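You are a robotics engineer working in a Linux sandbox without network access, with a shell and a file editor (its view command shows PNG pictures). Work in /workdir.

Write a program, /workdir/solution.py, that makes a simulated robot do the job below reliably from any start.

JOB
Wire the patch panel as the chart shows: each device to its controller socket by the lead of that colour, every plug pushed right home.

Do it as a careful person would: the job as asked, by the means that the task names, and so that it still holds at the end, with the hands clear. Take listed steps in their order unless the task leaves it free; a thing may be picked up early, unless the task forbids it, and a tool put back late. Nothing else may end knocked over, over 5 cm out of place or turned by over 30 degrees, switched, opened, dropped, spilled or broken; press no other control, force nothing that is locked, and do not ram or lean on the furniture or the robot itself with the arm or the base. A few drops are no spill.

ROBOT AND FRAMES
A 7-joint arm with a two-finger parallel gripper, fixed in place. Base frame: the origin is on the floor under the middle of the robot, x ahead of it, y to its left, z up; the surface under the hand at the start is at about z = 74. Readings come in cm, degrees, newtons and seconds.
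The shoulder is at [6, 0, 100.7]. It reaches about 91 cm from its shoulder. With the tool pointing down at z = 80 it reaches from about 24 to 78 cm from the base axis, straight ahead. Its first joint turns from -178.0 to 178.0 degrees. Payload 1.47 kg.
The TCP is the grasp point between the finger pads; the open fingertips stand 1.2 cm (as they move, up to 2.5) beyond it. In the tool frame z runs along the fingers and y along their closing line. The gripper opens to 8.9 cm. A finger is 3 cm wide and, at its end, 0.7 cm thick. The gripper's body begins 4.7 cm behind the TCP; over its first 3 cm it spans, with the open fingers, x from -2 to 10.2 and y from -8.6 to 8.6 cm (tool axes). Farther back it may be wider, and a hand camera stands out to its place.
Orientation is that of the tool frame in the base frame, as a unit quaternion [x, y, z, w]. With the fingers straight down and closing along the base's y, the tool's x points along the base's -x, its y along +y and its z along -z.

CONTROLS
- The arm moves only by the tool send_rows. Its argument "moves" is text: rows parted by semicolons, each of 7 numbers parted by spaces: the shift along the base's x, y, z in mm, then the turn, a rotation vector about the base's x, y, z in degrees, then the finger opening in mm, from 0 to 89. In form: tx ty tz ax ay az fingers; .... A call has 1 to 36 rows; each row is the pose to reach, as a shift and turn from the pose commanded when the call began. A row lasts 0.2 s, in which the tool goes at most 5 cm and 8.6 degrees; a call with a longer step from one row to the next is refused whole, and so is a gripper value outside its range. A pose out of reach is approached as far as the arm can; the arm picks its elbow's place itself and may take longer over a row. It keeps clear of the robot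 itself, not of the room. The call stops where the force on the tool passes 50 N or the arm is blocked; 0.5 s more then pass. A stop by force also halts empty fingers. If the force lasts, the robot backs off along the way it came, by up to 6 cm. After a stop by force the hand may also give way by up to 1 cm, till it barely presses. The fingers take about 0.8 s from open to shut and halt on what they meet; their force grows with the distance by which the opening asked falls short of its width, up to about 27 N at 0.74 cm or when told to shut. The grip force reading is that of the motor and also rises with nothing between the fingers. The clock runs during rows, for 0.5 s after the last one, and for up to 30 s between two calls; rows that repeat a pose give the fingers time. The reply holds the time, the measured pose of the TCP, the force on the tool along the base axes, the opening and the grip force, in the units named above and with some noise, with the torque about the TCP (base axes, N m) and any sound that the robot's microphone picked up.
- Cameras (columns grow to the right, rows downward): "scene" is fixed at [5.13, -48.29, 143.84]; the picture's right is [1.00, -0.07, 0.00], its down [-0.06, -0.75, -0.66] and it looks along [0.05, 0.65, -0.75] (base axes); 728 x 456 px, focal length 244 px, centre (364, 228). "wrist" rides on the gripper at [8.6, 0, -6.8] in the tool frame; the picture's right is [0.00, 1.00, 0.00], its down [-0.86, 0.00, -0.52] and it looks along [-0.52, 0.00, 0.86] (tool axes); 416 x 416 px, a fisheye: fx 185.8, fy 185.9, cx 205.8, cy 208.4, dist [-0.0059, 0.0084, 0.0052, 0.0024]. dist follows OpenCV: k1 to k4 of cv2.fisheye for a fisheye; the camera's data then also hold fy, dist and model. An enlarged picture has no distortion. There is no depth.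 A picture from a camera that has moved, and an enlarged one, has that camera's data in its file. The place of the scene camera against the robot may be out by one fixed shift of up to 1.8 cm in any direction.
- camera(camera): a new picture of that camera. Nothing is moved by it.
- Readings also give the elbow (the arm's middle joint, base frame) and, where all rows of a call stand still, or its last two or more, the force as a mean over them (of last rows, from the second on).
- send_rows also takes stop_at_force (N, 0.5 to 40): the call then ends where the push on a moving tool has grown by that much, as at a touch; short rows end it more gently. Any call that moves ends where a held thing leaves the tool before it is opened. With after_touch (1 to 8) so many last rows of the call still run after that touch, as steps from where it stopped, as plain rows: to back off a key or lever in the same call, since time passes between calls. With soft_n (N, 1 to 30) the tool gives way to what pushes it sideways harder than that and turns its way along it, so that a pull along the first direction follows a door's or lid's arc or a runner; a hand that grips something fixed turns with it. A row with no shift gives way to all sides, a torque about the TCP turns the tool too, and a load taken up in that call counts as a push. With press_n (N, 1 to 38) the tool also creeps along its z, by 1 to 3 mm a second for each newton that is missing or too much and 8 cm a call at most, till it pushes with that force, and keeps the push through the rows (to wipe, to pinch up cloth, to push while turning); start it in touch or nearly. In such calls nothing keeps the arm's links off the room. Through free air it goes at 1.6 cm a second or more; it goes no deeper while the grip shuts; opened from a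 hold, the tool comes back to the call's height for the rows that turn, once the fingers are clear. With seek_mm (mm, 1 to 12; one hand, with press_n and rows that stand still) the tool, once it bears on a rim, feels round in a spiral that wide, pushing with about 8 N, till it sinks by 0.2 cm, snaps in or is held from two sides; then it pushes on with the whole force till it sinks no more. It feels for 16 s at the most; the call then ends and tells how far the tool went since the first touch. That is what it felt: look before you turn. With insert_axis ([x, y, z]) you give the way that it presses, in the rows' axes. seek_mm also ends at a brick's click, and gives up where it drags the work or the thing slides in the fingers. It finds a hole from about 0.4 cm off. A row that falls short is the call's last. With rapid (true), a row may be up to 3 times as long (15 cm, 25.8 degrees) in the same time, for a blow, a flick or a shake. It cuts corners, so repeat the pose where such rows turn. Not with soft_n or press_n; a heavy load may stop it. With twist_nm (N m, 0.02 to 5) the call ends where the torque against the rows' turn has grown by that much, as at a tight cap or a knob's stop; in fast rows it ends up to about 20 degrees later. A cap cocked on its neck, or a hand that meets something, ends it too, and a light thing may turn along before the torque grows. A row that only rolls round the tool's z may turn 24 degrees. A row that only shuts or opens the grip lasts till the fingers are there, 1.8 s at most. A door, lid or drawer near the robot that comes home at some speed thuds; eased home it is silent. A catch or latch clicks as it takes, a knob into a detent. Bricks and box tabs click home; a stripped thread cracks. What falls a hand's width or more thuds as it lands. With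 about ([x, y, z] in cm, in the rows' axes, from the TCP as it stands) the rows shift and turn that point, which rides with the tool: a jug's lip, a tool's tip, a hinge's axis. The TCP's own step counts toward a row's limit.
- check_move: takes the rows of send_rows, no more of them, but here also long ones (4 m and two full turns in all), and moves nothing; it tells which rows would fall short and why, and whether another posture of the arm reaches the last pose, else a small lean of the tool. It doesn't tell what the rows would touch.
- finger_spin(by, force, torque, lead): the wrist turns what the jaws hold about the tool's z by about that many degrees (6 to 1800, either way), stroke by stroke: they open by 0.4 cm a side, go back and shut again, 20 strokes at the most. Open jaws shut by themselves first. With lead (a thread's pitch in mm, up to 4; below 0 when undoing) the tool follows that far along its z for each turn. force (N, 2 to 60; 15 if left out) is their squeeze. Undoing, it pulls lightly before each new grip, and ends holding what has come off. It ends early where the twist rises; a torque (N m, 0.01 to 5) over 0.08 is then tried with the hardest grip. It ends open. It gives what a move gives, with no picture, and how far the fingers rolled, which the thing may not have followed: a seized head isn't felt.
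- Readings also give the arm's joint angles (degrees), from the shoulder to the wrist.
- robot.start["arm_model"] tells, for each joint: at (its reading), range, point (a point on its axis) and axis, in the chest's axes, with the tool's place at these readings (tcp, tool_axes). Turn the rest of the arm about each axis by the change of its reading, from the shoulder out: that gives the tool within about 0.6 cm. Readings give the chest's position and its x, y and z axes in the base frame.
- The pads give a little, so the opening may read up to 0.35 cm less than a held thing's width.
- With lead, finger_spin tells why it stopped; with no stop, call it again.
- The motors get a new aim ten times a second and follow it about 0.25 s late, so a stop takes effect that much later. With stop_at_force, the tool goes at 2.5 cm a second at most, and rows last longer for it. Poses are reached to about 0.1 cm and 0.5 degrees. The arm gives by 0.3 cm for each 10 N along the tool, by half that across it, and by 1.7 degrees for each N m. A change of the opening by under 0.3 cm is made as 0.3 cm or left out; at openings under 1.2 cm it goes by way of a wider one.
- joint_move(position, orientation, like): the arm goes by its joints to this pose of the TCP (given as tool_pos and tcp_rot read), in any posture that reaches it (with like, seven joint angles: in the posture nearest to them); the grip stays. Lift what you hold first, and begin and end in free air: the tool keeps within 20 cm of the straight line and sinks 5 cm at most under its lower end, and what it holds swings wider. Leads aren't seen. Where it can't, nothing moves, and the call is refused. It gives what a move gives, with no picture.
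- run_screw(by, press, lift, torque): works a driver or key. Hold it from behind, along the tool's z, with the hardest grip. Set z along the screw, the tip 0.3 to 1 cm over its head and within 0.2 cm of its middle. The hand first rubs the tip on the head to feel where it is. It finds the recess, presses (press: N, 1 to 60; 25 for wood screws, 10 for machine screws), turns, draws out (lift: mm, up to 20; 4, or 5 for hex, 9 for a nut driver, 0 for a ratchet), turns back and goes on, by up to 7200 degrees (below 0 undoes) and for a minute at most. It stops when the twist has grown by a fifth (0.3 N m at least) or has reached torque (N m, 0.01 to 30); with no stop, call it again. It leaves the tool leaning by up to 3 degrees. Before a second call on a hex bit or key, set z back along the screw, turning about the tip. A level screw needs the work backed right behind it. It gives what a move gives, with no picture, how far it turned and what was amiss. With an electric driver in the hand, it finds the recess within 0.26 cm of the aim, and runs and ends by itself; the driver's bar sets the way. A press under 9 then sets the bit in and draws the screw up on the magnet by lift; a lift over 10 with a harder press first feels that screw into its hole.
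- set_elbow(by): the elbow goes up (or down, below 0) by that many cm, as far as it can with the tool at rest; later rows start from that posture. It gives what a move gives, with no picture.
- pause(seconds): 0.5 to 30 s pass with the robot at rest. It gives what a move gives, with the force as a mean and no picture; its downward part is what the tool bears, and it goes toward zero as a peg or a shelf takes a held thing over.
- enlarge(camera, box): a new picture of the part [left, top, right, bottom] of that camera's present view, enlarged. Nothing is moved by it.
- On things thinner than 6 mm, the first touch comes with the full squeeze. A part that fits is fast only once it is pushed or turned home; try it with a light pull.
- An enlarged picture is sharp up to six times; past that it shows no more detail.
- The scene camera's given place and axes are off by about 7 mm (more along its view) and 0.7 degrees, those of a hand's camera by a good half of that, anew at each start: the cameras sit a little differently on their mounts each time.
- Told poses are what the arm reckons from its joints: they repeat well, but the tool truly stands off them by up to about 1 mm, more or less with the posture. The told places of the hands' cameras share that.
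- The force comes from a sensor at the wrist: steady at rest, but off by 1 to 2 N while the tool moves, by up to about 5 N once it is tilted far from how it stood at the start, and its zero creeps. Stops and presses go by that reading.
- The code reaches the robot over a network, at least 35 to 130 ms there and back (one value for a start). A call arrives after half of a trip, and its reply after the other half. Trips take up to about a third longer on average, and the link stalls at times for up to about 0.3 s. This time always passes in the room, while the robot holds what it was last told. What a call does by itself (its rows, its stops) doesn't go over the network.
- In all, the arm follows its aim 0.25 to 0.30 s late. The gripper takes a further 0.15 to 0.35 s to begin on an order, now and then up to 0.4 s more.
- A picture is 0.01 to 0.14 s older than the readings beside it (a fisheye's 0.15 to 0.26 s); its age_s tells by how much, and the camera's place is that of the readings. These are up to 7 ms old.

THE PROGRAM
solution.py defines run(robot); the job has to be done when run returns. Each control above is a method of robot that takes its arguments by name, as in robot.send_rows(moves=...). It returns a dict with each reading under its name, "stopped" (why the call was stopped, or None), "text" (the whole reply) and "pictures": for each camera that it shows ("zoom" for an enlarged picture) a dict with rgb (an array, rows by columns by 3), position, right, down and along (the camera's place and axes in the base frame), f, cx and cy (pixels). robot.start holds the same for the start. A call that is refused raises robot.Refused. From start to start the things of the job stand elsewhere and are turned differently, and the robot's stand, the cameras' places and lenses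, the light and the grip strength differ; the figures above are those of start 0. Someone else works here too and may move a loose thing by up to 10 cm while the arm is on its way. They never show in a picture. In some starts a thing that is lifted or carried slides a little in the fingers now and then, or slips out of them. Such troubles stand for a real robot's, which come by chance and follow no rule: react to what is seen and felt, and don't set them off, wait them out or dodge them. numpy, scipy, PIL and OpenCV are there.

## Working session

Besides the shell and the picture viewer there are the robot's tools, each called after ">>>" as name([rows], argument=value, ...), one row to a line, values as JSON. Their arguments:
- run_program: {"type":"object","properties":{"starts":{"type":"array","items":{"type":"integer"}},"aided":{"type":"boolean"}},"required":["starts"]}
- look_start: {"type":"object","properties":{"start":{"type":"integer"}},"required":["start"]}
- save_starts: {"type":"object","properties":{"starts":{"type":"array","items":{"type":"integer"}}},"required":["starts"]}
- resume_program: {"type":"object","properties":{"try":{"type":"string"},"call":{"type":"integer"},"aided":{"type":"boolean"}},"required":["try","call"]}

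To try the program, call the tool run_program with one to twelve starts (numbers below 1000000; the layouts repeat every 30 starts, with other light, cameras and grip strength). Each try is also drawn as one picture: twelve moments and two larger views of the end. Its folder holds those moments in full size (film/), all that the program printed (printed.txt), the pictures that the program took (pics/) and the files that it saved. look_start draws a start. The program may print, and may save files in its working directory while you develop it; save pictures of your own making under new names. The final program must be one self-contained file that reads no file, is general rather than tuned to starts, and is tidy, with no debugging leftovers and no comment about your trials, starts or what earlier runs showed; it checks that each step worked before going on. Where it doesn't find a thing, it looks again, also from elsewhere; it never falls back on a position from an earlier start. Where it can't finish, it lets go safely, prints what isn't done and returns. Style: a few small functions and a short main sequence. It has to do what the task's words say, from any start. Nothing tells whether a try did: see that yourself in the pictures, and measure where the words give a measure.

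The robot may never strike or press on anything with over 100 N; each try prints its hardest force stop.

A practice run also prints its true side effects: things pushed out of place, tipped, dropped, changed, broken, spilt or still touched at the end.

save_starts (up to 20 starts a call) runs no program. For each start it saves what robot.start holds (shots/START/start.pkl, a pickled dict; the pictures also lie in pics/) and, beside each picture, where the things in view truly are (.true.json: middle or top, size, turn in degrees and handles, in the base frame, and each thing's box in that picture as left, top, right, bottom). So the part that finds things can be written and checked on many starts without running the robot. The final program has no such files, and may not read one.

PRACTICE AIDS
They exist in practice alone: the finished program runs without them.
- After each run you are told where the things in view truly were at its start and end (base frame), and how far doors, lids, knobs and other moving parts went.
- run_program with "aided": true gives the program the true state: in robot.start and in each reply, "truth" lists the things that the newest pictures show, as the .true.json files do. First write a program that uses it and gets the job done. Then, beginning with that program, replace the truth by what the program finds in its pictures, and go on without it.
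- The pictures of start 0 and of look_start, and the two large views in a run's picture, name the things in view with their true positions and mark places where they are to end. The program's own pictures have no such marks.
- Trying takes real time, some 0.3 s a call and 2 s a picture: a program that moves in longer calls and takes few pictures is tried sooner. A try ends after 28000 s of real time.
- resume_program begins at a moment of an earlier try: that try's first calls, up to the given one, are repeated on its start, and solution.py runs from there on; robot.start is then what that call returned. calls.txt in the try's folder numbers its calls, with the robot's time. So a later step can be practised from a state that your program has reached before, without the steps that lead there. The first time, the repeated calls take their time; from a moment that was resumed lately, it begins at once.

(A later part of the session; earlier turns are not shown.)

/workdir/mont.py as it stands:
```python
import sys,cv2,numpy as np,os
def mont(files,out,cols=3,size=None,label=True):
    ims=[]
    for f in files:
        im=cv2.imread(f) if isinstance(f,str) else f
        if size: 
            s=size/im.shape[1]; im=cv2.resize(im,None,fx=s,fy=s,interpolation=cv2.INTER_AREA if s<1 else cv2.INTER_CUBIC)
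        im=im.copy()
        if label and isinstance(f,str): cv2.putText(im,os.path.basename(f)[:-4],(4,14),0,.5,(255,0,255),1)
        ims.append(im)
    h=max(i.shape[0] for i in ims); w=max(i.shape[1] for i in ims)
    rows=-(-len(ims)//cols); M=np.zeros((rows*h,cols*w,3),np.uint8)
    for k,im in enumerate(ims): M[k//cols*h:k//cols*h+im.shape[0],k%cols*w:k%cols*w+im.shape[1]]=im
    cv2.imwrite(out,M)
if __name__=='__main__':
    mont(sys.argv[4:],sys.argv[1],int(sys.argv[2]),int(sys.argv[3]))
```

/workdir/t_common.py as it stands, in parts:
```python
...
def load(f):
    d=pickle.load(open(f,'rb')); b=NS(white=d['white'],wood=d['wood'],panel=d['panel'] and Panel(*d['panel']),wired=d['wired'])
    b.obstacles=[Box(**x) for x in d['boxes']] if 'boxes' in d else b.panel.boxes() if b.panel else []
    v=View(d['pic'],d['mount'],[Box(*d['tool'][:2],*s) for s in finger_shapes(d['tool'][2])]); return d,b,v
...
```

```bash
cd /workdir && cat src/30_panel.py src/40_plugs.py src/42_held.py src/45_chart.py
```

```text
# ---------------------------------------------------------------- the panel

SOCKETS = list(itertools.product(range(2), range(6)))       # (row, place from the left); row 0 is the controller


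@dataclass
class Panel:
    origin: np.ndarray      # the middle of the controller row, on the panel's top
    yaw: float

    def point(self, back, left, up=0.0):
        return self.origin + turn("z", self.yaw) @ [back, left, up]

    def socket(self, row, place):
        return self.point(row * ROW_GAP, (2.5 - place) * PITCH)

    def box(self, low, high):
        return Box(self.origin, turn("z", self.yaw), low, high)

    def boxes(self):
        """The panel's body, the tabs that hold it down, and its devices."""
        return [self.box((PANEL_FRONT, -PANEL_HALF, -PANEL_HEIGHT), (PANEL_BACK, PANEL_HALF, 0)),
                self.box((3.7, -PANEL_HALF - 2.2, -PANEL_HEIGHT), (6.6, PANEL_HALF + 2.2, 0.5 - PANEL_HEIGHT)),
                self.box((10.2, -13.8, 0), (13.8, 13.8, 3.1))]


def spot_panel(view, around):
    """The best match for a row of light rings in front of a row of dark ones, or None."""
    step = 0.2
    points = grid(np.array([*around[:2], TABLE + PANEL_HEIGHT]), 32, step)
    grey = np.nan_to_num(log_grey(view.sample(points)), nan=4.5)
    spots, shade = np.tanh((blurred(grey, 0.5 / step) - blurred(grey, 1 / step)) / 0.15), blurred(grey, 0.6 / step)
    best = (0, None)
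    for yaw in range(-45, 46, 1):
        model = Panel(np.zeros(3), yaw)
        score = sum((1 - 2 * row) * shifted(spots, model.socket(row, place) / step) for row, place in SOCKETS)
        for left in np.arange(-2, 3) * PITCH:
            front, back = (shifted(shade, model.point(x, left) / step) for x in (0, ROW_GAP))
            score += np.clip(back - front, -0.6, 0.6)
        if score.max() > best[0]:
            best = (score.max(), Panel(points[np.unravel_index(score.argmax(), score.shape)], yaw))
    return best[1] if best[0] > 7 else None


def find_ring(view, centre, row, slack):
    """The middle of a socket's ring, within `slack` of `centre`, and the share of its rim that shows."""
    step, radius, sign = 0.03, RING, 1 - 2 * row
    grey = log_grey(view.sample(grid(centre, radius + slack + 0.4, step)))
    if np.isnan(grey).mean() > 0.3:
        return centre, 0.0
    grey = blurred(np.where(np.isnan(grey), np.nanmean(grey), grey), 1.5) * sign
    ways = np.array([along(a)[:2] for a in range(0, 360, 6)])
    middle, edge = (len(grey) - 1) / 2, np.gradient(grey)
    votes = sum(shifted(np.clip(-edge[0] * w[0] - edge[1] * w[1], -0.03, 0.03), w * radius / step) for w in ways)
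    votes[np.hypot(*(np.indices(votes.shape) - middle)) > slack / step] = -9
    spot = np.array(np.unravel_index(votes.argmax(), votes.shape), float)
    radii = (radius + np.linspace(-0.2, 0.2, 41)) / step
    profile = ndimage.map_coordinates(grey, spot[:, None, None] + ways.T[:, :, None] * radii, order=1)
    drop = ndimage.gaussian_filter1d(-np.gradient(profile, axis=1), 2, axis=1)
    rim, strong = spot + ways * radii[drop.argmax(axis=1), None], drop.max(axis=1) > 0.004
    misfit = lambda c: (np.linalg.norm(rim - c[:2], axis=1) - c[2]) * strong
    fit = least_squares(misfit, [*spot, radius / step], loss="cauchy", f_scale=0.7)
    return centre + [*(fit.x[:2] - middle) * step, 0], np.mean(strong & (np.abs(fit.fun) < 2))


def fit_panel(pictures, panel, mount):
    """Fit the panel's place and the hand camera's mount to the rings that several pictures show."""
    for slack in (1.2, 0.3):
        seen = []
        for picture in pictures:
            view = View(picture, mount)
            rings = {s: find_ring(view, panel.socket(*s), s[0], slack) for s in SOCKETS}
            seen.append({s: view.project(point) for s, (point, share) in rings.items() if share > 0.7})

        def misfit(x):
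            model = Panel(x[:3], x[3])
            errors = [View(picture, x[4:]).project([model.socket(*s) for s in rings]) - list(rings.values())
                      for picture, rings in zip(pictures, seen) if rings]
            return np.concatenate([*(e.ravel() for e in errors), x[4:] * 2, [(x[2] - TABLE - PANEL_HEIGHT) * 50]])

        if sum(len(rings) >= 6 for rings in seen) < 3:
            return None
        fit = least_squares(misfit, [*panel.origin, panel.yaw, *mount], loss="soft_l1")
        panel, mount = Panel(fit.x[:3], fit.x[3]), fit.x[4:]
    log('fit',[len(r) for r in seen],np.sqrt(np.mean(fit.fun**2)).round(2),fit.x.round(2))  #DBG
    return panel, mount


# ---------------------------------------------------------------- leads and plugs

HUES = {"red": (1.1, 0.1), "green": (-0.95, -0.5), "blue": (-0.45, 0.9), "yellow": (0.15, -1.2)}
COLOURS = [*HUES, "white", "black"]
WORK_AREA = Box(np.zeros(3), np.eye(3), (24, -66, 0), (100, 66, 200))


def smooth_mean(values, weights, size):
    overall = np.sum(values * weights) / (np.sum(weights) + 1e-6)
    return (blurred(values * weights, size) + 0.02 * overall) / (blurred(weights, size) + 0.02)


def narrow(match, step):
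    """Drop what is too broad to be a lead."""
    solid = cv2.morphologyEx(np.uint8(match > 0.3), cv2.MORPH_OPEN, disc(3.4 / step))
    return np.float32(match * (1 - cv2.dilate(solid, disc(2.0 / step))))


@dataclass
class Plug:
    centre: np.ndarray      # the middle of the barrel
    axis: np.ndarray        # towards the pin
    colour: str
    score: float = 0.0

    @property
    def heading(self):
        return bearing(self.axis)


class Cord(Plug):
    """A straight piece of a lead's cord."""


class Patch:
    """A flat piece of a view, with how much each of its points looks like each lead."""

    def __init__(self, view, points, bench):
        self.origin, self.points = view.origin, points
        self.step = np.linalg.norm(points[0, 1] - points[0, 0])
        rgb = view.sample(points)
        fingers, fixtures = view.hidden(points, view.fingers), view.hidden(points, bench.obstacles)
        self.seen = ~np.isnan(rgb[..., 0]) & ~fingers
        self.bare = self.seen & ~fixtures & WORK_AREA.holds(points, 0)
        rgb = np.nan_to_num(rgb, nan=100.0)
        tint, grey = chroma(rgb) - bench.white, log_grey(rgb)
        wood = bench.wood - bench.white
        plain = self.bare & (np.linalg.norm(tint - wood, axis=-1) < 0.08)
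        light = grey - smooth_mean(grey, plain, 1.5 / self.step)
        self.match = {}
        for colour, hue in HUES.items():
            way = np.array(hue) - wood
            ahead, aside = (tint - wood) @ unit(way), np.abs((tint - wood) @ unit([-way[1], way[0]]))
            self.match[colour] = ramp(ahead, 0.2, 0.5) * ramp(aside / np.maximum(ahead, 0.1), 0.6, 0.4) * self.seen
        dull = ramp(np.linalg.norm(tint, axis=-1), 0.4, 0.25) * self.bare
        neutral, black = dull * ramp(tint @ wood / (wood @ wood), 0.7, 0.3), np.float32(dull * ramp(light, -0.45, -0.85))
        gloss = cv2.morphologyEx(black, cv2.MORPH_CLOSE, disc(0.8 / self.step))
        halo = ndimage.maximum_filter(self.match["blue"], round(0.6 / self.step))
        self.match["black"] = np.maximum(black, gloss * neutral)
        self.match["white"] = neutral * ramp(light, -0.35, -0.1) * (1 - halo) * (1 - gloss)
        self.match["blue"] *= np.where(self.bare, 1, ramp(tint[..., 1], 0.45, 0.6))
        self.match = {colour: narrow(match, self.step) for colour, match in self.match.items()}
        self.leads = np.max(list(self.match.values()), axis=0)
        strange = ~(plain | fingers | fixtures) & (self.leads < 0.3)
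        self.strange = cv2.morphologyEx(np.float32(strange), cv2.MORPH_OPEN, disc(1.2 / self.step))

    def others(self, colour):
        return np.max([match for name, match in self.match.items() if name != colour], axis=0)

    def at(self, image, points):
        """The values of one of the patch's images at points of its plane."""
        base = self.points[0, 0]
        ways = np.column_stack([self.points[1, 0] - base, self.points[0, 1] - base]) / self.step ** 2
        return ndimage.map_coordinates(image, np.moveaxis((points - base) @ ways, -1, 0), np.float32, order=1)

    def mean(self, image, centres, heading, spans, sides):
        """The mean of an image over a pattern of points, set down at each centre with this heading."""
        offsets = np.array([[a, b, 0] for a in spans for b in sides]) @ turn("z", heading).T
        return self.at(image, centres[..., None, :] + offsets).mean(axis=-1)


def plug_score(patch, colour, centres, heading):
    """How well plugs lying at these centres with this heading explain the patch, 1 at best."""
    mean = lambda spans, sides: patch.mean(patch.match[colour], centres, heading, spans, sides)
    barrel = mean(np.linspace(-1.15, 1.15, 6), (-0.42, -0.15, 0.15, 0.42))
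    flanks = mean(np.linspace(-1.2, 1.2, 5), (-1.05, 1.05))
    nose, shoulders = mean((1.9, 2.3), (-0.45, 0.45)), mean((-2.0, -2.4), (-0.65, 0.65))
    cord, beyond = mean((-1.8, -2.2, -2.7, -3.1), (0,)), mean((3.0, 3.4), (0,))
    return 0.8 * barrel + 0.2 * cord - 0.5 * flanks - 0.2 * nose - 0.1 * shoulders - 0.1 * beyond


def spot_plugs(patch, colour):
    """The plugs of one colour that lie on the bare bench, best first."""
    thick = blurred(patch.match[colour] * patch.bare, 0.45 / patch.step)
    peaks = np.argwhere((thick == ndimage.maximum_filter(thick, round(1.2 / patch.step))) & (thick > 0.5))
    found = []
    for peak in sorted(map(tuple, peaks), key=lambda p: -thick[p])[:8]:
        centres = grid(patch.points[peak], 1.2, 0.2).reshape(-1, 3)
        scores = np.array([plug_score(patch, colour, centres, heading) for heading in range(0, 360, 10)])
        heading, spot = np.unravel_index(scores.argmax(), scores.shape)
        found.append(Plug(centres[spot], along(10 * heading), colour, scores.max()))
    plugs = []
    for plug in sorted(found, key=lambda p: -p.score):
        if plug.score > 0.55 and all(apart(plug.centre, other.centre) > 1.25 for other in plugs):
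            plugs.append(plug)
    return plugs


def outline(plug, origin, points):
    """How far outside the plug's barrel and sleeve the rays from `origin` through `points` pass."""
    rays = points - origin
    rays = rays / np.linalg.norm(rays, axis=-1, keepdims=True)
    cos, offset = rays @ plug.axis, origin - plug.centre
    sin = np.sqrt(np.maximum(1 - cos ** 2, 1e-4))
    side = np.abs(np.cross(rays, plug.axis) @ offset) / sin
    lengthwise = (offset @ plug.axis - cos * (rays @ offset)) / sin ** 2

    def cylinder(middle, length, radius):
        bulge = np.sqrt(np.maximum(radius ** 2 - side ** 2, 0)) * np.abs(cos)
        return np.maximum(side - radius, (np.abs(lengthwise - middle) - length / 2) * sin - bulge)

    return np.minimum(cylinder(0, BARREL, RADIUS), cylinder(-(BARREL + SLEEVE) / 2, SLEEVE, 0.3))


def fit_plug(plug, patch):
    """Refine a lying plug's place and heading on a close view."""
    near = (patch.seen if plug.colour in HUES else patch.bare) & (outline(plug, patch.origin, patch.points) < 0.8)
    points, match = patch.points[near], patch.match[plug.colour][near]
    if len(points) < 200:
        raise Stuck(f"the {plug.colour} plug is hidden")
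    model = lambda x: Plug(plug.centre + [*x[:2], 0], along(plug.heading + 20 * x[2]), plug.colour)
    misfit = lambda x, blur: ramp(outline(model(x), patch.origin, points), blur, -blur) - match
    x = np.zeros(3)
    for blur in (0.3, 0.08):
        x = least_squares(misfit, x, args=(blur,), loss="soft_l1", f_scale=0.3, max_nfev=25).x
    fitted = model(x)
    gaps = outline(fitted, patch.origin, points)
    fitted.score = match[gaps < -0.08].sum() / max(np.sum(gaps < -0.08), 1) - match[gaps > 0.15].mean()
    return fitted


def crowding(patch, centres, heading, inner=RADIUS + 0.3, spans=np.linspace(-1.5, 1.5, 9)):
    """The share of the fingers' landing places, on both sides of these centres, that leads cover."""
    sides = np.linspace(inner, inner + 1.1, 5)
    return patch.mean(patch.leads, centres, heading, spans, [*sides, *-sides])


def covered(patch, colour):
    """Whether another lead lies across this one, and so cuts its picture in pieces."""
    own = cv2.morphologyEx(np.uint8(patch.match[colour] > 0.3), cv2.MORPH_CLOSE, disc(0.3 / patch.step))
    pieces, count = ndimage.label(own, np.ones((3, 3)))
    big = [n for n in range(1, count + 1) if np.sum(pieces == n) * patch.step ** 2 > 0.9]
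    bridges = cv2.dilate(np.uint8(patch.others(colour) > 0.3), disc(0.5 / patch.step))
    joined, _ = ndimage.label(own | bridges & cv2.dilate(own, disc(1.8 / patch.step)), np.ones((3, 3)))
    return len({joined[pieces == n][0] for n in big}) < len(big)


def spot_cord(patch, colour, around, radius):
    """A straight piece of a lead's cord with room for the fingers on both sides, or None."""
    line = blurred(patch.match[colour], 0.12 / patch.step) * patch.bare
    centres = patch.points[(line > 0.5) & (np.linalg.norm(patch.points - around, axis=-1) < radius)]
    centres, best = centres[::len(centres) // 600 + 1], None
    for heading in range(0, 180, 10) if len(centres) else ():
        scores = (patch.mean(line, centres, heading, np.linspace(-1.6, 1.6, 7), (0,)) - 4 * crowding(patch, centres, heading, 0.6)
                  - 2 * patch.mean(1.0 - patch.bare, centres, heading, (-2, 0, 2), (-2.5, 2.5)))
        if scores.max() > (best.score if best else 0.4):
            best = Cord(centres[scores.argmax()], along(heading), colour, scores.max())
    return best


# ---------------------------------------------------------------- the plug in the hand

@dataclass
class Held:
    """How a plug sits in the fingers, in the tool frame."""
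    front: np.ndarray       # the middle of the barrel's front face
    axis: np.ndarray
    score: float = 0.0

    @property
    def tip(self):
        return self.front + self.axis * PIN

    @property
    def standoff(self):
        """How far the barrel stands out beyond the fingers."""
        return min((self.front - [x, 0, FINGER_TIP]) @ self.axis for x in (-FINGER_HALF, FINGER_HALF))

    def upright(self, point, heading):
        """The hand's pose in which the plug stands upright with its tip at `point`."""
        axes = hand(heading, LEVEL - 90)
        axes = Rotation.from_rotvec(np.cross(axes @ self.axis, -UP)).as_matrix() @ axes
        return point - axes @ self.tip, axes

    def __str__(self):  #DBG
        a = hand(0, LEVEL) @ self.axis; return f'<off{self.standoff:.2f} y{self.tip[1]:.2f} p{-np.degrees(np.arcsin(a[2])):.0f} w{np.degrees(np.arcsin(a[1])):.0f} sc{self.score:.2f}>'  #DBG


def edge_strength(view, fronts, axes):
    """How clearly the barrel's front rim and the pin's sides and end show, for each of many poses of a plug."""
    sight = unit(fronts - view.origin)
    side = unit(np.cross(sight, axes))
    near, onward, ball = np.cross(side, axes), np.cross(side, sight), fronts + axes * (PIN - PIN_RADIUS)
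    arc = lambda middle, spread: (np.cos(a) * middle + np.sin(a) * side for a in np.linspace(-spread, spread, 8))
    edges = [*((fronts + way * RADIUS, onward) for way in arc(near, 0.9)), *((ball + way * PIN_RADIUS, way) for way in arc(onward, 1.1)),
             *((fronts + axes * s + side * r, side) for s in (0.55, 0.75, 0.95, 1.15) for r in (-PIN_RADIUS, PIN_RADIUS))]
    points, normals = (np.stack(column, axis=1) for column in zip(*edges))
    inner, outer = (np.log(view.sample(points + normals * offset) + 12) for offset in (-0.025, 0.025))
    return np.tanh(np.linalg.norm(np.nan_to_num(outer - inner), axis=-1) / 0.35).mean(axis=-1)


def fit_held(view, arm, held, tilt=0.0):
    """Fit a held plug to a picture: how far it has slid and swerved, and how it dips, by up to `tilt` radians."""
    best, sideways = np.zeros(4), np.array([0, 1, 0])
    for spans, counts in (((0.6, 0.25, 0.15, tilt), (25, 11, 7, 15)), ((0.04, 0.04, 0.04, tilt / 8), (7,) * 4)):
        x = best + np.array(list(itertools.product(*(np.unique(np.linspace(-s, s, n)) for s, n in zip(spans, counts)))))
        fronts = held.front + x[:, :1] * held.axis + x[:, 1:2] * sideways
        axes = unit(held.axis + x[:, 2:3] * sideways + x[:, 3:] * np.cross(held.axis, sideways))
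        scores = edge_strength(view, arm.place + fronts @ arm.axes.T, axes @ arm.axes.T)
        n = np.argmax(scores - 0.15 * np.abs(x).sum(axis=1))
        best = x[n]
    return Held(fronts[n], axes[n], scores[n])


# ---------------------------------------------------------------- the chart

CHART_LEAN, CHART_HALF, CHART_HEIGHT = 30.0, 21.0, 30.0
CHART_ROWS = 22.3 - 4.08 * np.arange(6)     # how far up its face the drawn leads are
DRAWN_MIDDLE, DRAWN_LENGTH = 3.5, 22.0


def chart_axes(yaw):
    """Down the chart's face, to its right, and out of it."""
    return turn("z", yaw) @ turn("y", CHART_LEAN) @ np.array([[0, 0, -1.0], [0, -1, 0], [-1, 0, 0]])


def spot_chart(patch):
    """The middle of the chart's foot and its yaw, from the leads drawn on it; None if they do not show."""
    middles, yaws = [], []
    for colour in HUES:
        pieces, count = ndimage.label(patch.match[colour] > 0.4)
        for n, (rows, columns) in enumerate(ndimage.find_objects(pieces), 1):
            height, width = (rows.stop - rows.start) * patch.step, (columns.stop - columns.start) * patch.step
            if 0.7 < width / DRAWN_LENGTH < 1.4 and height < 0.4 * width:
                ends = [patch.points[:, column][pieces[:, column] == n].mean(axis=0)
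                        for column in (columns.start + 2, columns.stop - 3)]
                left, right = ((end - patch.origin) / (patch.origin[2] - end[2]) for end in ends)
                drop = (DRAWN_LENGTH - 5 * patch.step) / np.linalg.norm(left - right)
                middles.append(patch.origin + drop * (left + right) / 2)
                yaws.append(bearing(left - right) - 90)
    if len(yaws) < 2:
        return None
    down, right, _ = chart_axes(np.median(yaws)).T
    feet = [middle + down * (TABLE - middle[2]) / down[2] - right * DRAWN_MIDDLE for middle in middles]
    return np.median(feet, axis=0), np.median(yaws)


def lettering(rgb):
    """Dark print on a light ground as ink from 0 to 1, cut to the print's own box."""
    grey = log_grey(np.nan_to_num(rgb, nan=np.nanmax(rgb)))
    ink = np.float32(ramp(grey, np.percentile(grey, 75), np.percentile(grey, 2)))
    marks, _ = ndimage.label(ink > 0.5)
    rows, columns = np.nonzero(np.isin(marks, marks[len(marks) // 2]) & (marks > 0))
    return ink[rows.min():rows.max() + 1, columns.min():columns.max() + 1] if len(rows) > 50 else ink


def likeness(ink, scale, label):
    """The best correlation of a piece of print, at about this scale, with a label on the panel."""
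    sized = (cv2.resize(ink, None, fx=scale * k, fy=scale * k, interpolation=cv2.INTER_AREA) for k in (0.96, 1, 1.04))
    padded = (cv2.copyMakeBorder(image, 3, 3, 3, 3, cv2.BORDER_CONSTANT) for image in sized)
    fitting = [image for image in padded if np.all(np.less_equal(image.shape, label.shape))]
    return max((cv2.matchTemplate(label, image, cv2.TM_CCOEFF_NORMED).max() for image in fitting), default=0)


def read_chart(view, foot, yaw, panel, panel_views, white):
    """Each colour's (controller socket, device socket), by matching the chart's print with the panel's; or None."""
    step, axes, upright = 0.05, chart_axes(yaw), turn("z", panel.yaw + 180)
    piece = lambda up, right, half: view.sample(grid(foot + axes @ [-up, right, 0], half, step, axes))

    def label(back, place, half, sign):
        points = grid(panel.point(back, (2.5 - place) * PITCH), half, step, upright)
        return np.float32(sign * np.ma.median(np.ma.masked_invalid([log_grey(v.sample(points)) for v in panel_views]), 0))

    names = [label(4.9, place, (1.1, 2.7), -1) for place in range(6)]
    letters = [label(-2.75, place, (1.6, 1.8), 1) for place in range(6)]
    by_letter, by_name, by_colour = [], [], []
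    for up in CHART_ROWS:
        letter, name = lettering(piece(up + 0.7, 17.6, (2.0, 2.4))), lettering(piece(up + 0.9, -14.3, (1.9, 6.1)))
        by_letter.append([likeness(letter, 2.15 / step / letter.shape[0], other) for other in letters])
        by_name.append([likeness(name, 4.2 / step / name.shape[1], other) for other in names])
        drawn = np.nanmedian([piece(up, DRAWN_MIDDLE + end, (0.3, 0.6)) for end in (-9.7, 9.7)], axis=(0, 1, 2))
        paper = np.nanpercentile(piece(up, DRAWN_MIDDLE, (2, 12)), 75, axis=(0, 1))
        look = np.r_[chroma(drawn) - white, log_grey(drawn) - log_grey(paper)]
        looks = [*([*hue, look[2]] for hue in HUES.values()), (0, 0, 0), (0, 0, -1.4)]
        by_colour.append(1 - np.linalg.norm(look - looks, axis=1) / 2)
    tables = np.nan_to_num([by_letter, by_name, by_colour])
    choices = [linear_sum_assignment(-table)[1] for table in tables]
    log('chart', choices, [table[range(6), choice].min() for table, choice in zip(tables, choices)], [np.min(np.sort(t, 1)[:, -1] - np.sort(t, 1)[:, -2]) for t in tables])  #DBG
    if any(table[range(6), choice].min() < 0.4 for table, choice in zip(tables, choices)):
        return None
    return {COLOURS[colour]: ((0, int(letter)), (1, int(name))) for letter, name, colour in zip(*choices)}
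```

```bash
cd /workdir && ls; cat lg.sh tr.sh show.py; ls runs 2>/dev/null | tail -20; ls -d */ | head -30
```

```text
__pycache__
build.sh
ckpt
e1.py
exp.py
geo.py
lg.sh
lib0.py
mkexp.py
mkexp.sh
mont.py
pics
runs
shots
show.py
solution.py
src
src_old
start0
t_aim.py
t_blk.py
t_cal.py
t_cal2.py
t_chart.py
t_chart0.py
t_col.py
t_common.py
t_con.py
t_cov.py
t_edge.py
t_eff.py
t_held.py
t_ik.py
t_lay.py
t_map.py
t_panel.py
t_plug.py
t_ring.py
t_top.py
tr.sh
v
#!/bin/bash
# lg.sh run : condensed log with clock
awk '/^   \./{t=$2; next} /^  pic/{p=$2; next} /^  effort/{next} /^again/{next} /^(scene|fit|colours|chart|level touch|pinch touch|first touch)/{next} {sub(/stopped in row.*/,""); gsub(/ 74.65/,""); gsub(/  +/," "); gsub(/0000000+[0-9]*|9999999+[0-9]*/,""); printf "%s p%s %s\n", int(t), p, substr($0,1,110)}' runs/$1/log.txt
#!/bin/bash
# tr.sh RUNPREFIX : troubles only
for d in runs/$1*; do r=$(basename $d); echo "== $r"; ./lg.sh $r | awk '/PLUG </{pl=$4" "$(NF-1)$NF} /STUCK|SNAG|SHORT|REFUSED|UNPLUG|SEAT False|SEAT True False|contact/{print pl, substr($0,1,105)}'; done
import sys,glob,pickle,os,re,cv2,numpy as np
from mont import mont
# show.py run cols size spec...   spec: a-b | n | tag
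d=glob.glob('runs/'+sys.argv[1])[0]; F=sorted(glob.glob(d+'/v*_*.pkl')); ims=[]
for s in sys.argv[4:]:
    for f in F:
        n=int(os.path.basename(f)[1:4]); tag=os.path.basename(f)[5:-4]; m=re.fullmatch(r'(\d+)(?:-(\d+))?',s)
        if (m and int(m[1])<=n<=int(m[2] or m[1])) or s==tag:
            im=pickle.load(open(f,'rb'))['pic']['rgb'][...,::-1].copy(); cv2.putText(im,f'{n} {tag}',(4,20),0,.7,(255,0,255),2); ims.append(im)
mont(ims,'v/m.jpg',int(sys.argv[2]),int(sys.argv[3]))
012_start1
012_start3
012_start8
013_start8
014_start8
015_start1
016_start0
016_start1
016_start13
016_start3
016_start6
016_start8
017_start0
017_start1
017_start13
017_start18
017_start2
017_start3
017_start6
017_start8
__pycache__/
ckpt/
pics/
runs/
shots/
src/
src_old/
start0/
v/
```

```bash
cd /workdir && ./tr.sh 017; ./lg.sh 017_start6 | grep -n -i -A8 'PLUG <yellow' | cut -c1-170 | head -60
```

```text
== 017_start0
<blue (0,3) 729 p81 SEAT False False 0.05:4 0.05:8
<blue (0,3) 729 p82 contact [-0.07 0.05 0.18] <off0.64 y-0.11 p3 w0 sc0.00>
<blue (1,4) 841 p93 SEAT False False 0.20:4 0.19:6 0.19:10
<blue (1,4) 841 p94 contact [0.14 0.01 0.18] <off0.37 y-0.35 p-2 w2 sc0.00>
<blue (1,4) 851 p94 SEAT False False -0.01:3 -0.00:7
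<blue (1,4) 851 p95 contact [ 0.11 -0.04 0.18] <off0.36 y-0.35 p-3 w6 sc0.00>
<blue (1,4) 872 p96 SEAT False False 0.08:4 0.08:7
<blue (1,4) 872 p97 contact [0.36 0.03 0.18] <off0.05 y0.05 p-9 w-1 sc0.00>
<blue (1,4) 875 p97 STUCK the blue plug did not go home
<blue (1,4) 934 p102 SEAT False False 0.12:3 0.12:6 0.11:10
<blue (1,4) 934 p103 contact [0.08 0.1 0.18] <off0.61 y-0.00 p2 w-0 sc0.00>
<yellow (1,2) 1081 p118 STUCK the yellow lead is not where it was
<yellow (1,2) 1164 p129 SEAT False False 0.20:4 0.19:7
<yellow (1,2) 1164 p130 contact [0.17 0.05 0.18] <off0.26 y0.06 p-5 w-1 sc0.00>
<yellow (1,2) 1183 p130 SEAT False False 0.28:2 0.38:3 0.43:5 0.73:6 0.73:8 0.74:11 0.75:12 0.76:14 0.79:18 0.86:20
<yellow (1,2) 1207 p132 SEAT False False 0.12:3 0.13:7
<yellow (1,2) 1207 p133 contact [0.51 0.03 0.18] <off-0.14 y0.05 p-14 w-1 sc0.00>
<yellow (1,2) 1223 p134 STUCK the yellow plug did not go home
== 017_start1
<red (1,0) 170 p23 SEAT False False 0.09:4 0.09:7
<red (1,0) 170 p24 contact [ 0.23 -0.06 0.18] <off0.26 y0.04 p-4 w-0 sc0.00>
<red (1,0) 180 p24 SEAT False False -0.06:3 -0.07:6
<red (1,0) 180 p25 contact [-0.2 0.03 0.18] <off0.40 y0.06 p-2 w0 sc0.00>
<white (1,5) 331 p40 STUCK the white lead is not where it was
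<white (1,5) 362 p46 STUCK the white lead is not where it was
<white (1,5) 397 p51 UNPLUG (0, 4) [-0.02 0.01 -0.05] 1.29
<white (1,5) 428 p51 STUCK the white lead has to be begun again
<yellow (0,0) 649 p76 SEAT False False 0.04:4 0.06:6
<yellow (0,0) 649 p77 contact [ 0.06 -0.13 0.18] <off0.30 y0.14 p-1 w-2 sc0.00>
<green (0,5) 849 p95 SEAT False False 0.22:2 0.30:4 0.39:6 0.63:5 0.74:7 0.79:10 0.82:12 0.87:14 1.05:14 1.07:16 1.08:
<blue (0,3) 1035 p112 SEAT False False 0.12:3 0.14:6
<blue (0,3) 1035 p113 contact [ 0.31 -0.07 0.18] <off0.16 y0.10 p-5 w-2 sc0.00>
<blue (0,3) 1045 p113 SEAT False False -0.05:3 -0.05:7
<blue (0,3) 1045 p114 contact [ 0.18 -0. 0.18] <off0.15 y0.12 p-7 w-2 sc0.00>
<blue (0,3) 1074 p115 SEAT False False 0.10:3 0.10:6
<blue (0,3) 1074 p116 contact [ 0.1 -0.09 0.18] <off0.13 y0.42 p-9 w-8 sc0.00>
<blue (0,3) 1077 p116 STUCK the blue plug did not go home
<blue (0,3) 1118 p121 STUCK the blue plug could not be taken straight
<blue (1,4) 1268 p136 SEAT False False 0.24:2 0.35:4 0.44:5 0.69:4 0.69:6 0.71:9 0.74:11 0.83:14 0.87:16 0.91:18 0.96
<black (1,1) 1446 p153 SEAT False False 0.06:3 0.06:6
<black (1,1) 1446 p154 contact [ 0.2 -0.09 0.18] <off0.82 y0.26 p-1 w-4 sc0.00>
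<black (1,1) 1455 p154 SEAT False False -0.00:4 0.01:7
<black (1,1) 1455 p155 contact [-0.29 -0.16 0.18] <off0.94 y0.33 p2 w-1 sc0.00>
<black (1,1) 1479 p156 SEAT False False 0.13:4 0.13:7
<black (1,1) 1479 p157 contact [ 0.09 -0.07 0.18] <off0.78 y0.05 p0 w-2 sc0.00>
<black (1,1) 1498 p157 SEAT False False -0.03:3 0.24:3 0.30:5 0.37:7 0.63:5 0.64:9 0.64:12 0.67:15 0.70:16 0.76:19
<black (1,1) 1522 p159 SEAT False False 0.09:4 0.09:6
<black (1,1) 1522 p160 contact [ 0.14 -0.13 0.18] <off0.75 y0.04 p-1 w-0 sc0.00>
<black (1,1) 1539 p161 STUCK the black plug did not go home
<black (1,1) 1599 p166 SEAT False False 0.14:3 0.14:6 0.14:8
<black (1,1) 1599 p167 contact [ 0.39 -0.02 0.18] <off0.96 y-0.00 p12 w-0 sc0.00>
<black (1,1) 1609 p167 SEAT False False 0.04:3 0.04:6
<black (1,1) 1609 p168 contact [0.3 0.03 0.18] <off0.77 y-0.01 p6 w3 sc0.00>
<black (1,1) 1633 p169 SEAT False False -0.02:2 -0.01:6 -0.00:8
<black (1,1) 1633 p170 contact [0.17 0.05 0.18] <off0.68 y-0.14 p4 w9 sc0.00>
<black (1,1) 1643 p170 SEAT False False 0.05:3 0.06:6 0.06:8
<black (1,1) 1643 p171 contact [ 0.03 -0.25 0.18] <off0.69 y0.03 p5 w6 sc0.00>
<black (1,1) 1665 p172 SEAT False False -0.02:3 -0.02:6
<black (1,1) 1665 p173 contact [-0.13 0.18 0.18] <off0.77 y-0.05 p8 w4 sc0.00>
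<black (1,1) 1676 p173 SEAT False False -0.03:3 -0.03:5 -0.02:8
<black (1,1) 1676 p174 contact [ 0.07 -0.14 0.18] <off0.71 y-0.00 p5 w6 sc0.00>
<black (1,1) 1692 p175 STUCK the black plug did not go home
<black (1,1) 1752 p180 SEAT False False -0.45:2 -0.37:4 -0.31:6
<black (1,1) 1752 p181 contact [-0.31 0.08 0.18] <off1.26 y-0.07 p25 w2 sc0.00>
<black (1,1) 1771 p181 SEAT False False 0.37:2 0.47:4 0.55:6 0.82:5 0.81:9 0.81:12 0.85:14 0.88:15 0.93:19 1.01:22
<black (1,1) 1812 p183 SNAG 0 [ 0.02 0.09 -1.63]
== 017_start13
<red (1,0) 322 p38 SEAT False False 0.29:2 0.38:5 0.46:6 0.73:4 0.77:6 0.83:9 0.87:11 0.95:13 0.99:15 1.20:15 1.20:1
<white (0,4) 609 p69 SEAT False False 0.14:5 0.15:9
<white (0,4) 609 p70 contact [0.43 0.02 0.18] <off-0.02 y0.09 p-20 w1 sc0.00>
<white (0,4) 613 p70 STUCK the white plug did not go home
<white (1,5) 759 p85 SEAT False False 0.08:3 0.08:6 0.09:9
<white (1,5) 769 p86 SEAT False False 0.10:3 0.09:6 0.10:9
<white (1,5) 796 p88 SEAT False False 0.11:3 0.11:6 0.12:9
<white (1,5) 808 p89 SEAT False False 0.11:3 0.12:6 0.15:9
<white (1,5) 835 p91 SEAT False False 0.18:3 0.20:7
<white (1,5) 835 p92 contact [ 0.72 -0.01 0.18] <off0.35 y0.08 p-2 w-0 sc0.00>
<white (1,5) 846 p92 SEAT False False 0.11:3 0.11:7
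<white (1,5) 846 p93 contact [0.2 0.11 0.18] <off0.13 y0.07 p-5 w1 sc0.00>
<white (1,5) 867 p94 STUCK the white plug did not go home
<white (1,5) 925 p99 SEAT False False 0.08:4 0.11:6
<white (1,5) 925 p100 contact [0.13 0.03 0.18] <off0.33 y0.01 p6 w1 sc0.00>
<black (0,2) 1174 p125 SEAT False False 0.08:3 0.07:7
<black (0,2) 1174 p126 contact [ 0.1 -0.29 0.18] <off0.26 y0.33 p-10 w-10 sc0.00>
<black (0,2) 1183 p126 SEAT False False 0.07:4 0.08:8
<black (0,2) 1183 p127 contact [0.18 0.37 0.18] <off0.12 y-0.14 p-13 w0 sc0.00>
<black (0,2) 1215 p128 SEAT False False 0.37:3 0.44:4 0.50:7 0.79:6 0.78:10 0.78:15 0.79:17 0.86:19
<black (0,2) 1234 p130 STUCK the black plug did not go home
<black (1,1) 1365 p145 STUCK the black plug would not lie well
<black (1,1) 1422 p153 STUCK the black plug would not lie well
<black (1,1) 1481 p161 STUCK the black plug would not lie well
== 017_start18
<blue (0,3) 118 p18 SEAT False False 0.11:3 0.34:3 0.40:4 0.65:3 0.72:6 0.72:11 0.74:13 0.77:15 0.81:20
<green (0,5) 619 p67 SEAT False True 0.32:2 0.42:4 0.51:7 0.74:3 0.74:7 0.84:11 0.87:12 0.97:15 1.02:17 1.25:16 1.25:1
<green (1,3) 725 p74 SEAT False False 0.18:1 0.28:3 0.37:5 0.43:6 0.68:4 0.68:9 0.73:11 0.78:13 0.82:15 0.85:16 0.89:2
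<black (0,2) 855 p86 SEAT False False 0.24:2 0.32:3 0.42:5 0.68:4 0.68:9 0.71:11 0.76:14 0.85:16 0.93:18 0.98:20
<black (1,1) 955 p93 SEAT False False 0.14:2 0.22:5 0.48:3 0.49:6 0.55:8 0.60:11 0.65:14 0.68:17
== 017_start2
<yellow (1,2) 182 p23 SEAT False False 0.30:2 0.39:4 0.75:3 0.80:6 0.83:7 0.87:10 0.93:11 0.95:13 1.00:15 1.23:15 1.23:
<red (1,0) 535 p59 STUCK the red plug could not be taken straight
<red (1,0) 556 p63 STUCK the red plug could not be taken straight
<red (1,0) 620 p69 SEAT False False 0.21:1 0.29:3 0.38:5 0.68:3 0.72:6 0.77:9 0.81:12 0.84:14 0.88:17 0.91:19 0.98:2
<red (1,0) 663 p71 SEAT False False 0.08:0 0.22:2 0.27:4 0.37:6 0.64:4 0.66:8 0.69:10 0.72:13 0.74:16 0.81:17 0.87:2
<green (0,5) 831 p88 UNPLUG (0, 5) [-0.03 -0.09 0.04] 1.28
<green (0,5) 861 p88 STUCK the green lead has to be begun again
<white (0,4) 1090 p113 SEAT False False 0.26:2 0.33:6 0.37:8
<white (0,4) 1104 p114 SEAT False False 0.29:2 0.32:5 0.40:8 0.44:11
<white (1,5) 1218 p124 SEAT False False 0.02:4 0.03:7
<white (1,5) 1218 p125 contact [-0.03 0.04 0.18] <off0.80 y0.01 p-1 w-1 sc0.00>
<white (1,5) 1227 p125 SEAT False False 0.02:4 0.03:7
<white (1,5) 1227 p126 contact [-0.04 -0.01 0.18] <off0.71 y0.04 p-3 w-0 sc0.00>
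<white (1,5) 1252 p127 SEAT False False 0.01:4 0.02:7
<white (1,5) 1252 p128 contact [ 0.01 -0.01 0.18] <off0.65 y0.06 p-4 w-2 sc0.00>
<white (1,5) 1261 p128 SEAT False False -0.00:4 0.01:7
<white (1,5) 1261 p129 contact [-0.14 -0.06 0.18] <off0.59 y0.08 p-6 w-2 sc0.00>
<white (1,5) 1286 p130 SEAT False False -0.02:4 -0.01:7
<white (1,5) 1286 p131 contact [ 0.19 -0.04 0.18] <off0.58 y0.08 p-7 w-2 sc0.00>
<white (1,5) 1295 p131 SEAT False False 0.03:3 0.03:7
<white (1,5) 1295 p132 contact [-0.13 0.08 0.18] <off0.53 y0.10 p-8 w-2 sc0.00>
<white (1,5) 1314 p133 STUCK the white plug did not go home
<black (0,2) 1437 p148 STUCK the fingers found no room beside the black lead
<black (0,2) 1549 p162 SEAT True False 0.32:2 0.39:4 0.68:3 0.78:6 0.81:8 0.88:10 0.95:13 1.02:15 1.20:16 1.26:18 1.37
<black (0,2) 1589 p164 SEAT False False 0.25:2 0.36:5 0.45:6 0.73:5 0.75:7 0.82:10 0.94:13 1.09:12 1.13:16 1.17:19
<black (0,2) 1631 p166 SEAT False False 0.22:2 0.33:4 0.55:2 0.68:5 0.75:8 0.83:11 0.88:13 0.92:15 1.09:16 1.09:20
<black (0,2) 1655 p168 STUCK the black plug did not go home
<black (0,2) 1761 p178 SEAT False False 0.14:1 0.26:3 0.37:5 0.62:4 0.68:6 0.73:8 0.81:12 0.85:13 0.87:16 1.02:17 1.06
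<black (0,2) 1783 p180 SEAT False False -0.08:4 -0.08:7
<black (0,2) 1783 p181 contact [-0.06 0.26 0.18] <off0.89 y0.01 p6 w-0 sc0.00>
<black (0,2) 1803 p181 SEAT False False 0.35:2 0.44:4 0.70:2 0.73:5 0.78:8 0.90:10 0.95:13 0.99:14 1.18:15 1.23:16 1.2
<black (0,2) 1834 p183 SEAT False False -0.18:4 -0.18:7
<black (0,2) 1834 p184 contact [-0.22 0.07 0.18] <off0.99 y-0.01 p9 w-0 sc0.00>
<black (0,2) 1846 p185 STUCK the black plug did not go home
<black (0,2) 1906 p192 SEAT False False -0.05:4 -0.03:8
<black (0,2) 1906 p193 contact [ 0.08 -0.52 0.18] <off0.69 y0.06 p-1 w-1 sc0.00>
<black (1,1) 1990 p201 STUCK the black plug would not lie well
<black (1,1) 2050 p209 STUCK the black plug would not lie well
<black (1,1) 2062 p212 STUCK the black plug could not be taken straight
<black (1,1) 2126 p220 STUCK the black plug would not lie well
<black (1,1) 2144 p222 UNPLUG (0, 2) [-0.01 0.05 0.08] 1.28
<black (1,1) 2173 p222 STUCK the black lead has to be begun again
<black (1,1) 2288 p237 STUCK the black plug would not lie well
<black (1,1) 2362 p248 STUCK the black plug would not lie well
<black (1,1) 2390 p253 UNPLUG (0, 2) [0.03 0.06 0.04] 1.28
<black (1,1) 2422 p253 STUCK the black lead has to be begun again
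== 017_start3
<blue (0,3) 275 p33 SEAT False False 0.29:1 0.40:3 0.50:4 0.76:3 0.87:6 0.89:8 0.92:12 0.96:16 0.99:17 1.04:21
<black (0,2) 635 p65 SEAT False False 0.35:2 0.44:4 0.72:3 0.77:5 0.85:8 0.91:10 0.96:12 1.01:14 1.19:14 1.20:17 1.39:
<black (0,2) 673 p67 SEAT False False 0.02:4 0.03:7
<black (0,2) 673 p68 contact [-0.03 0.37 0.18] <off0.20 y-0.01 p1 w-2 sc0.00>
<red (1,0) 924 p91 SEAT False False 0.10:3 0.11:6 0.11:9
<red (1,0) 924 p92 contact [0.16 0.03 0.18] <off0.50 y-0.06 p-4 w1 sc0.00>
<red (1,0) 936 p92 SEAT False False -0.03:3 -0.04:6 -0.02:9
<red (1,0) 936 p93 contact [0.19 0.01 0.18] <off0.44 y-0.09 p-6 w1 sc0.00>
<green (1,3) 1118 p109 SEAT False False 0.32:1 0.30:6 0.32:8
<green (1,3) 1118 p110 contact [ 0.02 -0.42 0.18] <off0.62 y0.44 p-0 w-8 sc0.00>
<green (1,3) 1128 p110 SEAT False False 0.06:3 0.08:6
<green (1,3) 1151 p112 SEAT False False 0.14:3 0.13:6
<green (1,3) 1151 p113 contact [ 0.14 -0.22 0.18] <off0.46 y0.43 p-4 w-9 sc0.00>
<green (1,3) 1162 p113 SEAT False False 0.03:3 0.03:7
<green (1,3) 1162 p114 contact [0.12 0.05 0.18] <off0.39 y0.29 p-6 w-8 sc0.00>
<green (1,3) 1198 p115 SEAT False False 0.17:2 0.25:4 0.52:4 0.59:5 0.88:4 0.91:6 0.98:10 1.02:11 1.09:14 1.12:16 1.25
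<green (1,3) 1221 p117 STUCK the green plug did not go home
<green (1,3) 1297 p123 SEAT False False 0.37:2 0.44:3 0.49:6 0.81:4 0.84:7 0.87:9 0.99:11 1.02:13 1.05:15 1.20:14 1.20
<green (1,3) 1337 p125 SEAT False False 0.39:2 0.46:3 0.56:5 0.76:4 0.78:6 0.78:10 0.79:12 0.88:14 0.90:16 0.99:18 1.1
<green (1,3) 1380 p127 SEAT True False -0.20:2 0.19:-1 0.31:1 0.42:3 0.46:3 0.74:2 0.79:6 0.88:8 0.92:10 0.96:11 1.01:
<green (1,3) 1403 p129 STUCK the green plug did not go home
== 017_start6
<red (0,1) 408 p48 SEAT True False 0.38:2 0.48:4 0.52:5 0.83:4 0.88:7 0.90:8 0.99:11 1.04:13 1.08:15 1.24:17 1.31:17
<white (0,4) 802 p86 SEAT False False 0.25:1 0.41:4 0.48:6 0.75:4 0.75:8 0.80:11 0.85:15 0.88:17 0.98:18 1.13:19
<black (0,2) 995 p103 SEAT False False 0.28:2 0.37:4 0.45:6 0.76:4 0.81:7 0.86:9 0.92:11 0.97:13 1.03:15 1.20:15 1.24:
== 017_start8
<blue (0,3) 426 p48 SEAT False False 0.31:2 0.39:4 0.44:5 0.67:6 0.68:9 0.70:12 0.78:15 0.85:17 0.90:19
<black (0,2) 625 p65 SEAT False False 0.32:2 0.37:4 0.68:2 0.76:5 0.80:8 0.87:11 0.94:12 1.13:12 1.16:16 1.23:18 1.27:
<black (1,1) 755 p75 SEAT True False 0.23:2 0.35:4 0.60:2 0.70:6 0.74:7 0.83:10 0.88:12 0.91:14 1.10:14 1.19:17*
<black (1,1) 786 p77 SEAT False False -0.03:4 -0.02:8
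<black (1,1) 786 p78 contact [ 0.14 -0.01 0.18] <off0.39 y-0.04 p-2 w0 sc0.00>
<black (1,1) 796 p78 SEAT False False -0.07:4 -0.07:7
<black (1,1) 796 p79 contact [ 0.08 -0.05 0.18] <off0.44 y-0.08 p-2 w1 sc0.00>
<green (1,3) 990 p95 SEAT False False 0.24:2 0.32:4 0.42:6 0.65:4 0.69:7 0.75:10 0.76:12 0.79:14 0.85:17 0.86:18 0.90:
<green (1,3) 1032 p97 SEAT False True 0.26:2 0.32:3 0.45:6 0.71:4 0.76:6 0.82:8 0.85:10 0.92:12 0.97:15 1.16:14 1.18:1
<red (1,0) 1251 p117 SEAT False False 0.20:1 0.27:3 0.39:5 0.41:7 0.72:6 0.77:8 0.79:9 0.84:11 0.90:15 0.93:16 0.97:
<red (1,0) 1280 p119 SEAT False False 0.08:4 0.08:7
<red (1,0) 1280 p120 contact [ 0.19 -0.03 0.18] <off0.43 y-0.19 p-4 w4 sc0.00>
<red (1,0) 1290 p120 SEAT False False -0.02:3 -0.01:6
<red (1,0) 1290 p121 contact [ 0.29 -0.05 0.18] <off0.29 y-0.20 p-7 w1 sc0.00>
<red (1,0) 1314 p122 SEAT False False -0.18:3 -0.18:7
<red (1,0) 1314 p123 contact [-0.01 0.01 0.18] <off0.45 y-0.16 p-6 w3 sc0.00>
<red (1,0) 1324 p123 SEAT False False 0.00:3 0.01:6 0.01:9
<red (1,0) 1324 p124 contact [-0.01 -0.09 0.18] <off0.48 y-0.13 p-5 w3 sc0.00>
<red (1,0) 1341 p125 STUCK the red plug did not go home
1:49 p12 PLUG <yellow [ 40.32 -13.66 ] 170 0.99> (0, 0)
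2-49 p12 place [33.87 36.99] 112 1.25 20
3-58 p14 pinch [-8. 0. 0.] [0. 0. 0. 0. 0. 0. 0. 0.]
4-81 p15 laid -2.77 0.23
5-81 p15 ready <yellow [33.68 37.13] 109 0.97> 0.0 109.23
6-90 p16 ready <yellow [33.64 37.2 ] 109 0.97> 0.0 109.37
7-95 p17 held 1.29 <off0.82 y-0.01 p8 w-1 sc0.75>
8-101 p18 pin (0, 0) <off0.90 y-0.06 p8 w0 sc0.73> ring [0.04 0.02] 0.82
9-119 p18 SEAT True True 0.28:1 0.49:3 0.54:6 0.81:5 0.82:9 0.90:11 0.93:12 1.00:14 1.04:16 1.28:15 1.33:18 1.54:18*
10:130 p20 PLUG <yellow [37.6 -0.29] -100 0.99> (1, 2)
11-130 p20 ready <yellow [37.6 -0.29] -100 0.99> 0.0 -100.0
12-136 p21 ready <yellow [37.59 -0.26] -101 0.98> 0.0 -101.01
13-142 p22 held 1.29 <off0.73 y0.03 p1 w0 sc0.69>
14-160 p23 pin (1, 2) <off0.70 y-0.01 p1 w0 sc0.92> ring [-0.05 -0. ] 1.0
15-177 p23 SEAT True True 0.35:2 0.45:4 0.50:5 0.85:4 0.89:6 0.92:9 0.97:9 1.04:12 1.09:14 1.53:10* 1.54:13
16-197 p27 PLUG <blue [ 49.35 -19.45 ] -160 1.00> (0, 3)
17-197 p27 place [33.84 21.99] 112 1.06 20
18-205 p29 pinch [19. 0. 0.] [0. 0. 0. 0. 0. 0. 0. 0.]
```

```bash
cd /workdir && grep '^scene' runs/017_start6/log.txt | cut -c1-330 | head -5; python - <<'E'
import glob,pickle,os,re,cv2
from mont import mont
ims=[]
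for r in sorted(glob.glob('runs/017*')):
    for f in sorted(glob.glob(r+'/v*_jam.pkl')):
        im=pickle.load(open(f,'rb'))['pic']['rgb'][...,::-1].copy(); cv2.putText(im,r[14:]+' '+os.path.basename(f)[1:4],(4,30),0,1.1,(255,0,255),3); ims.append(im)
print(len(ims)); mont(ims[:20],'v/m.jpg',5,380); mont(ims[20:],'v/m2.jpg',5,380)
E
```

```text
scene 19 ok [[51.7, 22.0, 78.7]]
scene 24 ok [[58.8, 12.4, 78.5], [51.7, 22.0, 78.7]]
scene 34 ok [[58.8, 12.4, 78.5], [51.7, 22.0, 78.7], [51.8, 7.6, 78.5]]
scene 39 ok [[58.8, 12.4, 78.5], [51.7, 22.0, 78.7], [51.8, 7.6, 78.5], [58.8, 2.8, 78.5]]
scene 51 ok [[51.8, 17.2, 78.5], [58.8, 12.4, 78.5], [51.8, 22.0, 78.8], [51.8, 7.6, 78.5], [58.8, 2.8, 78.5]]
35
```

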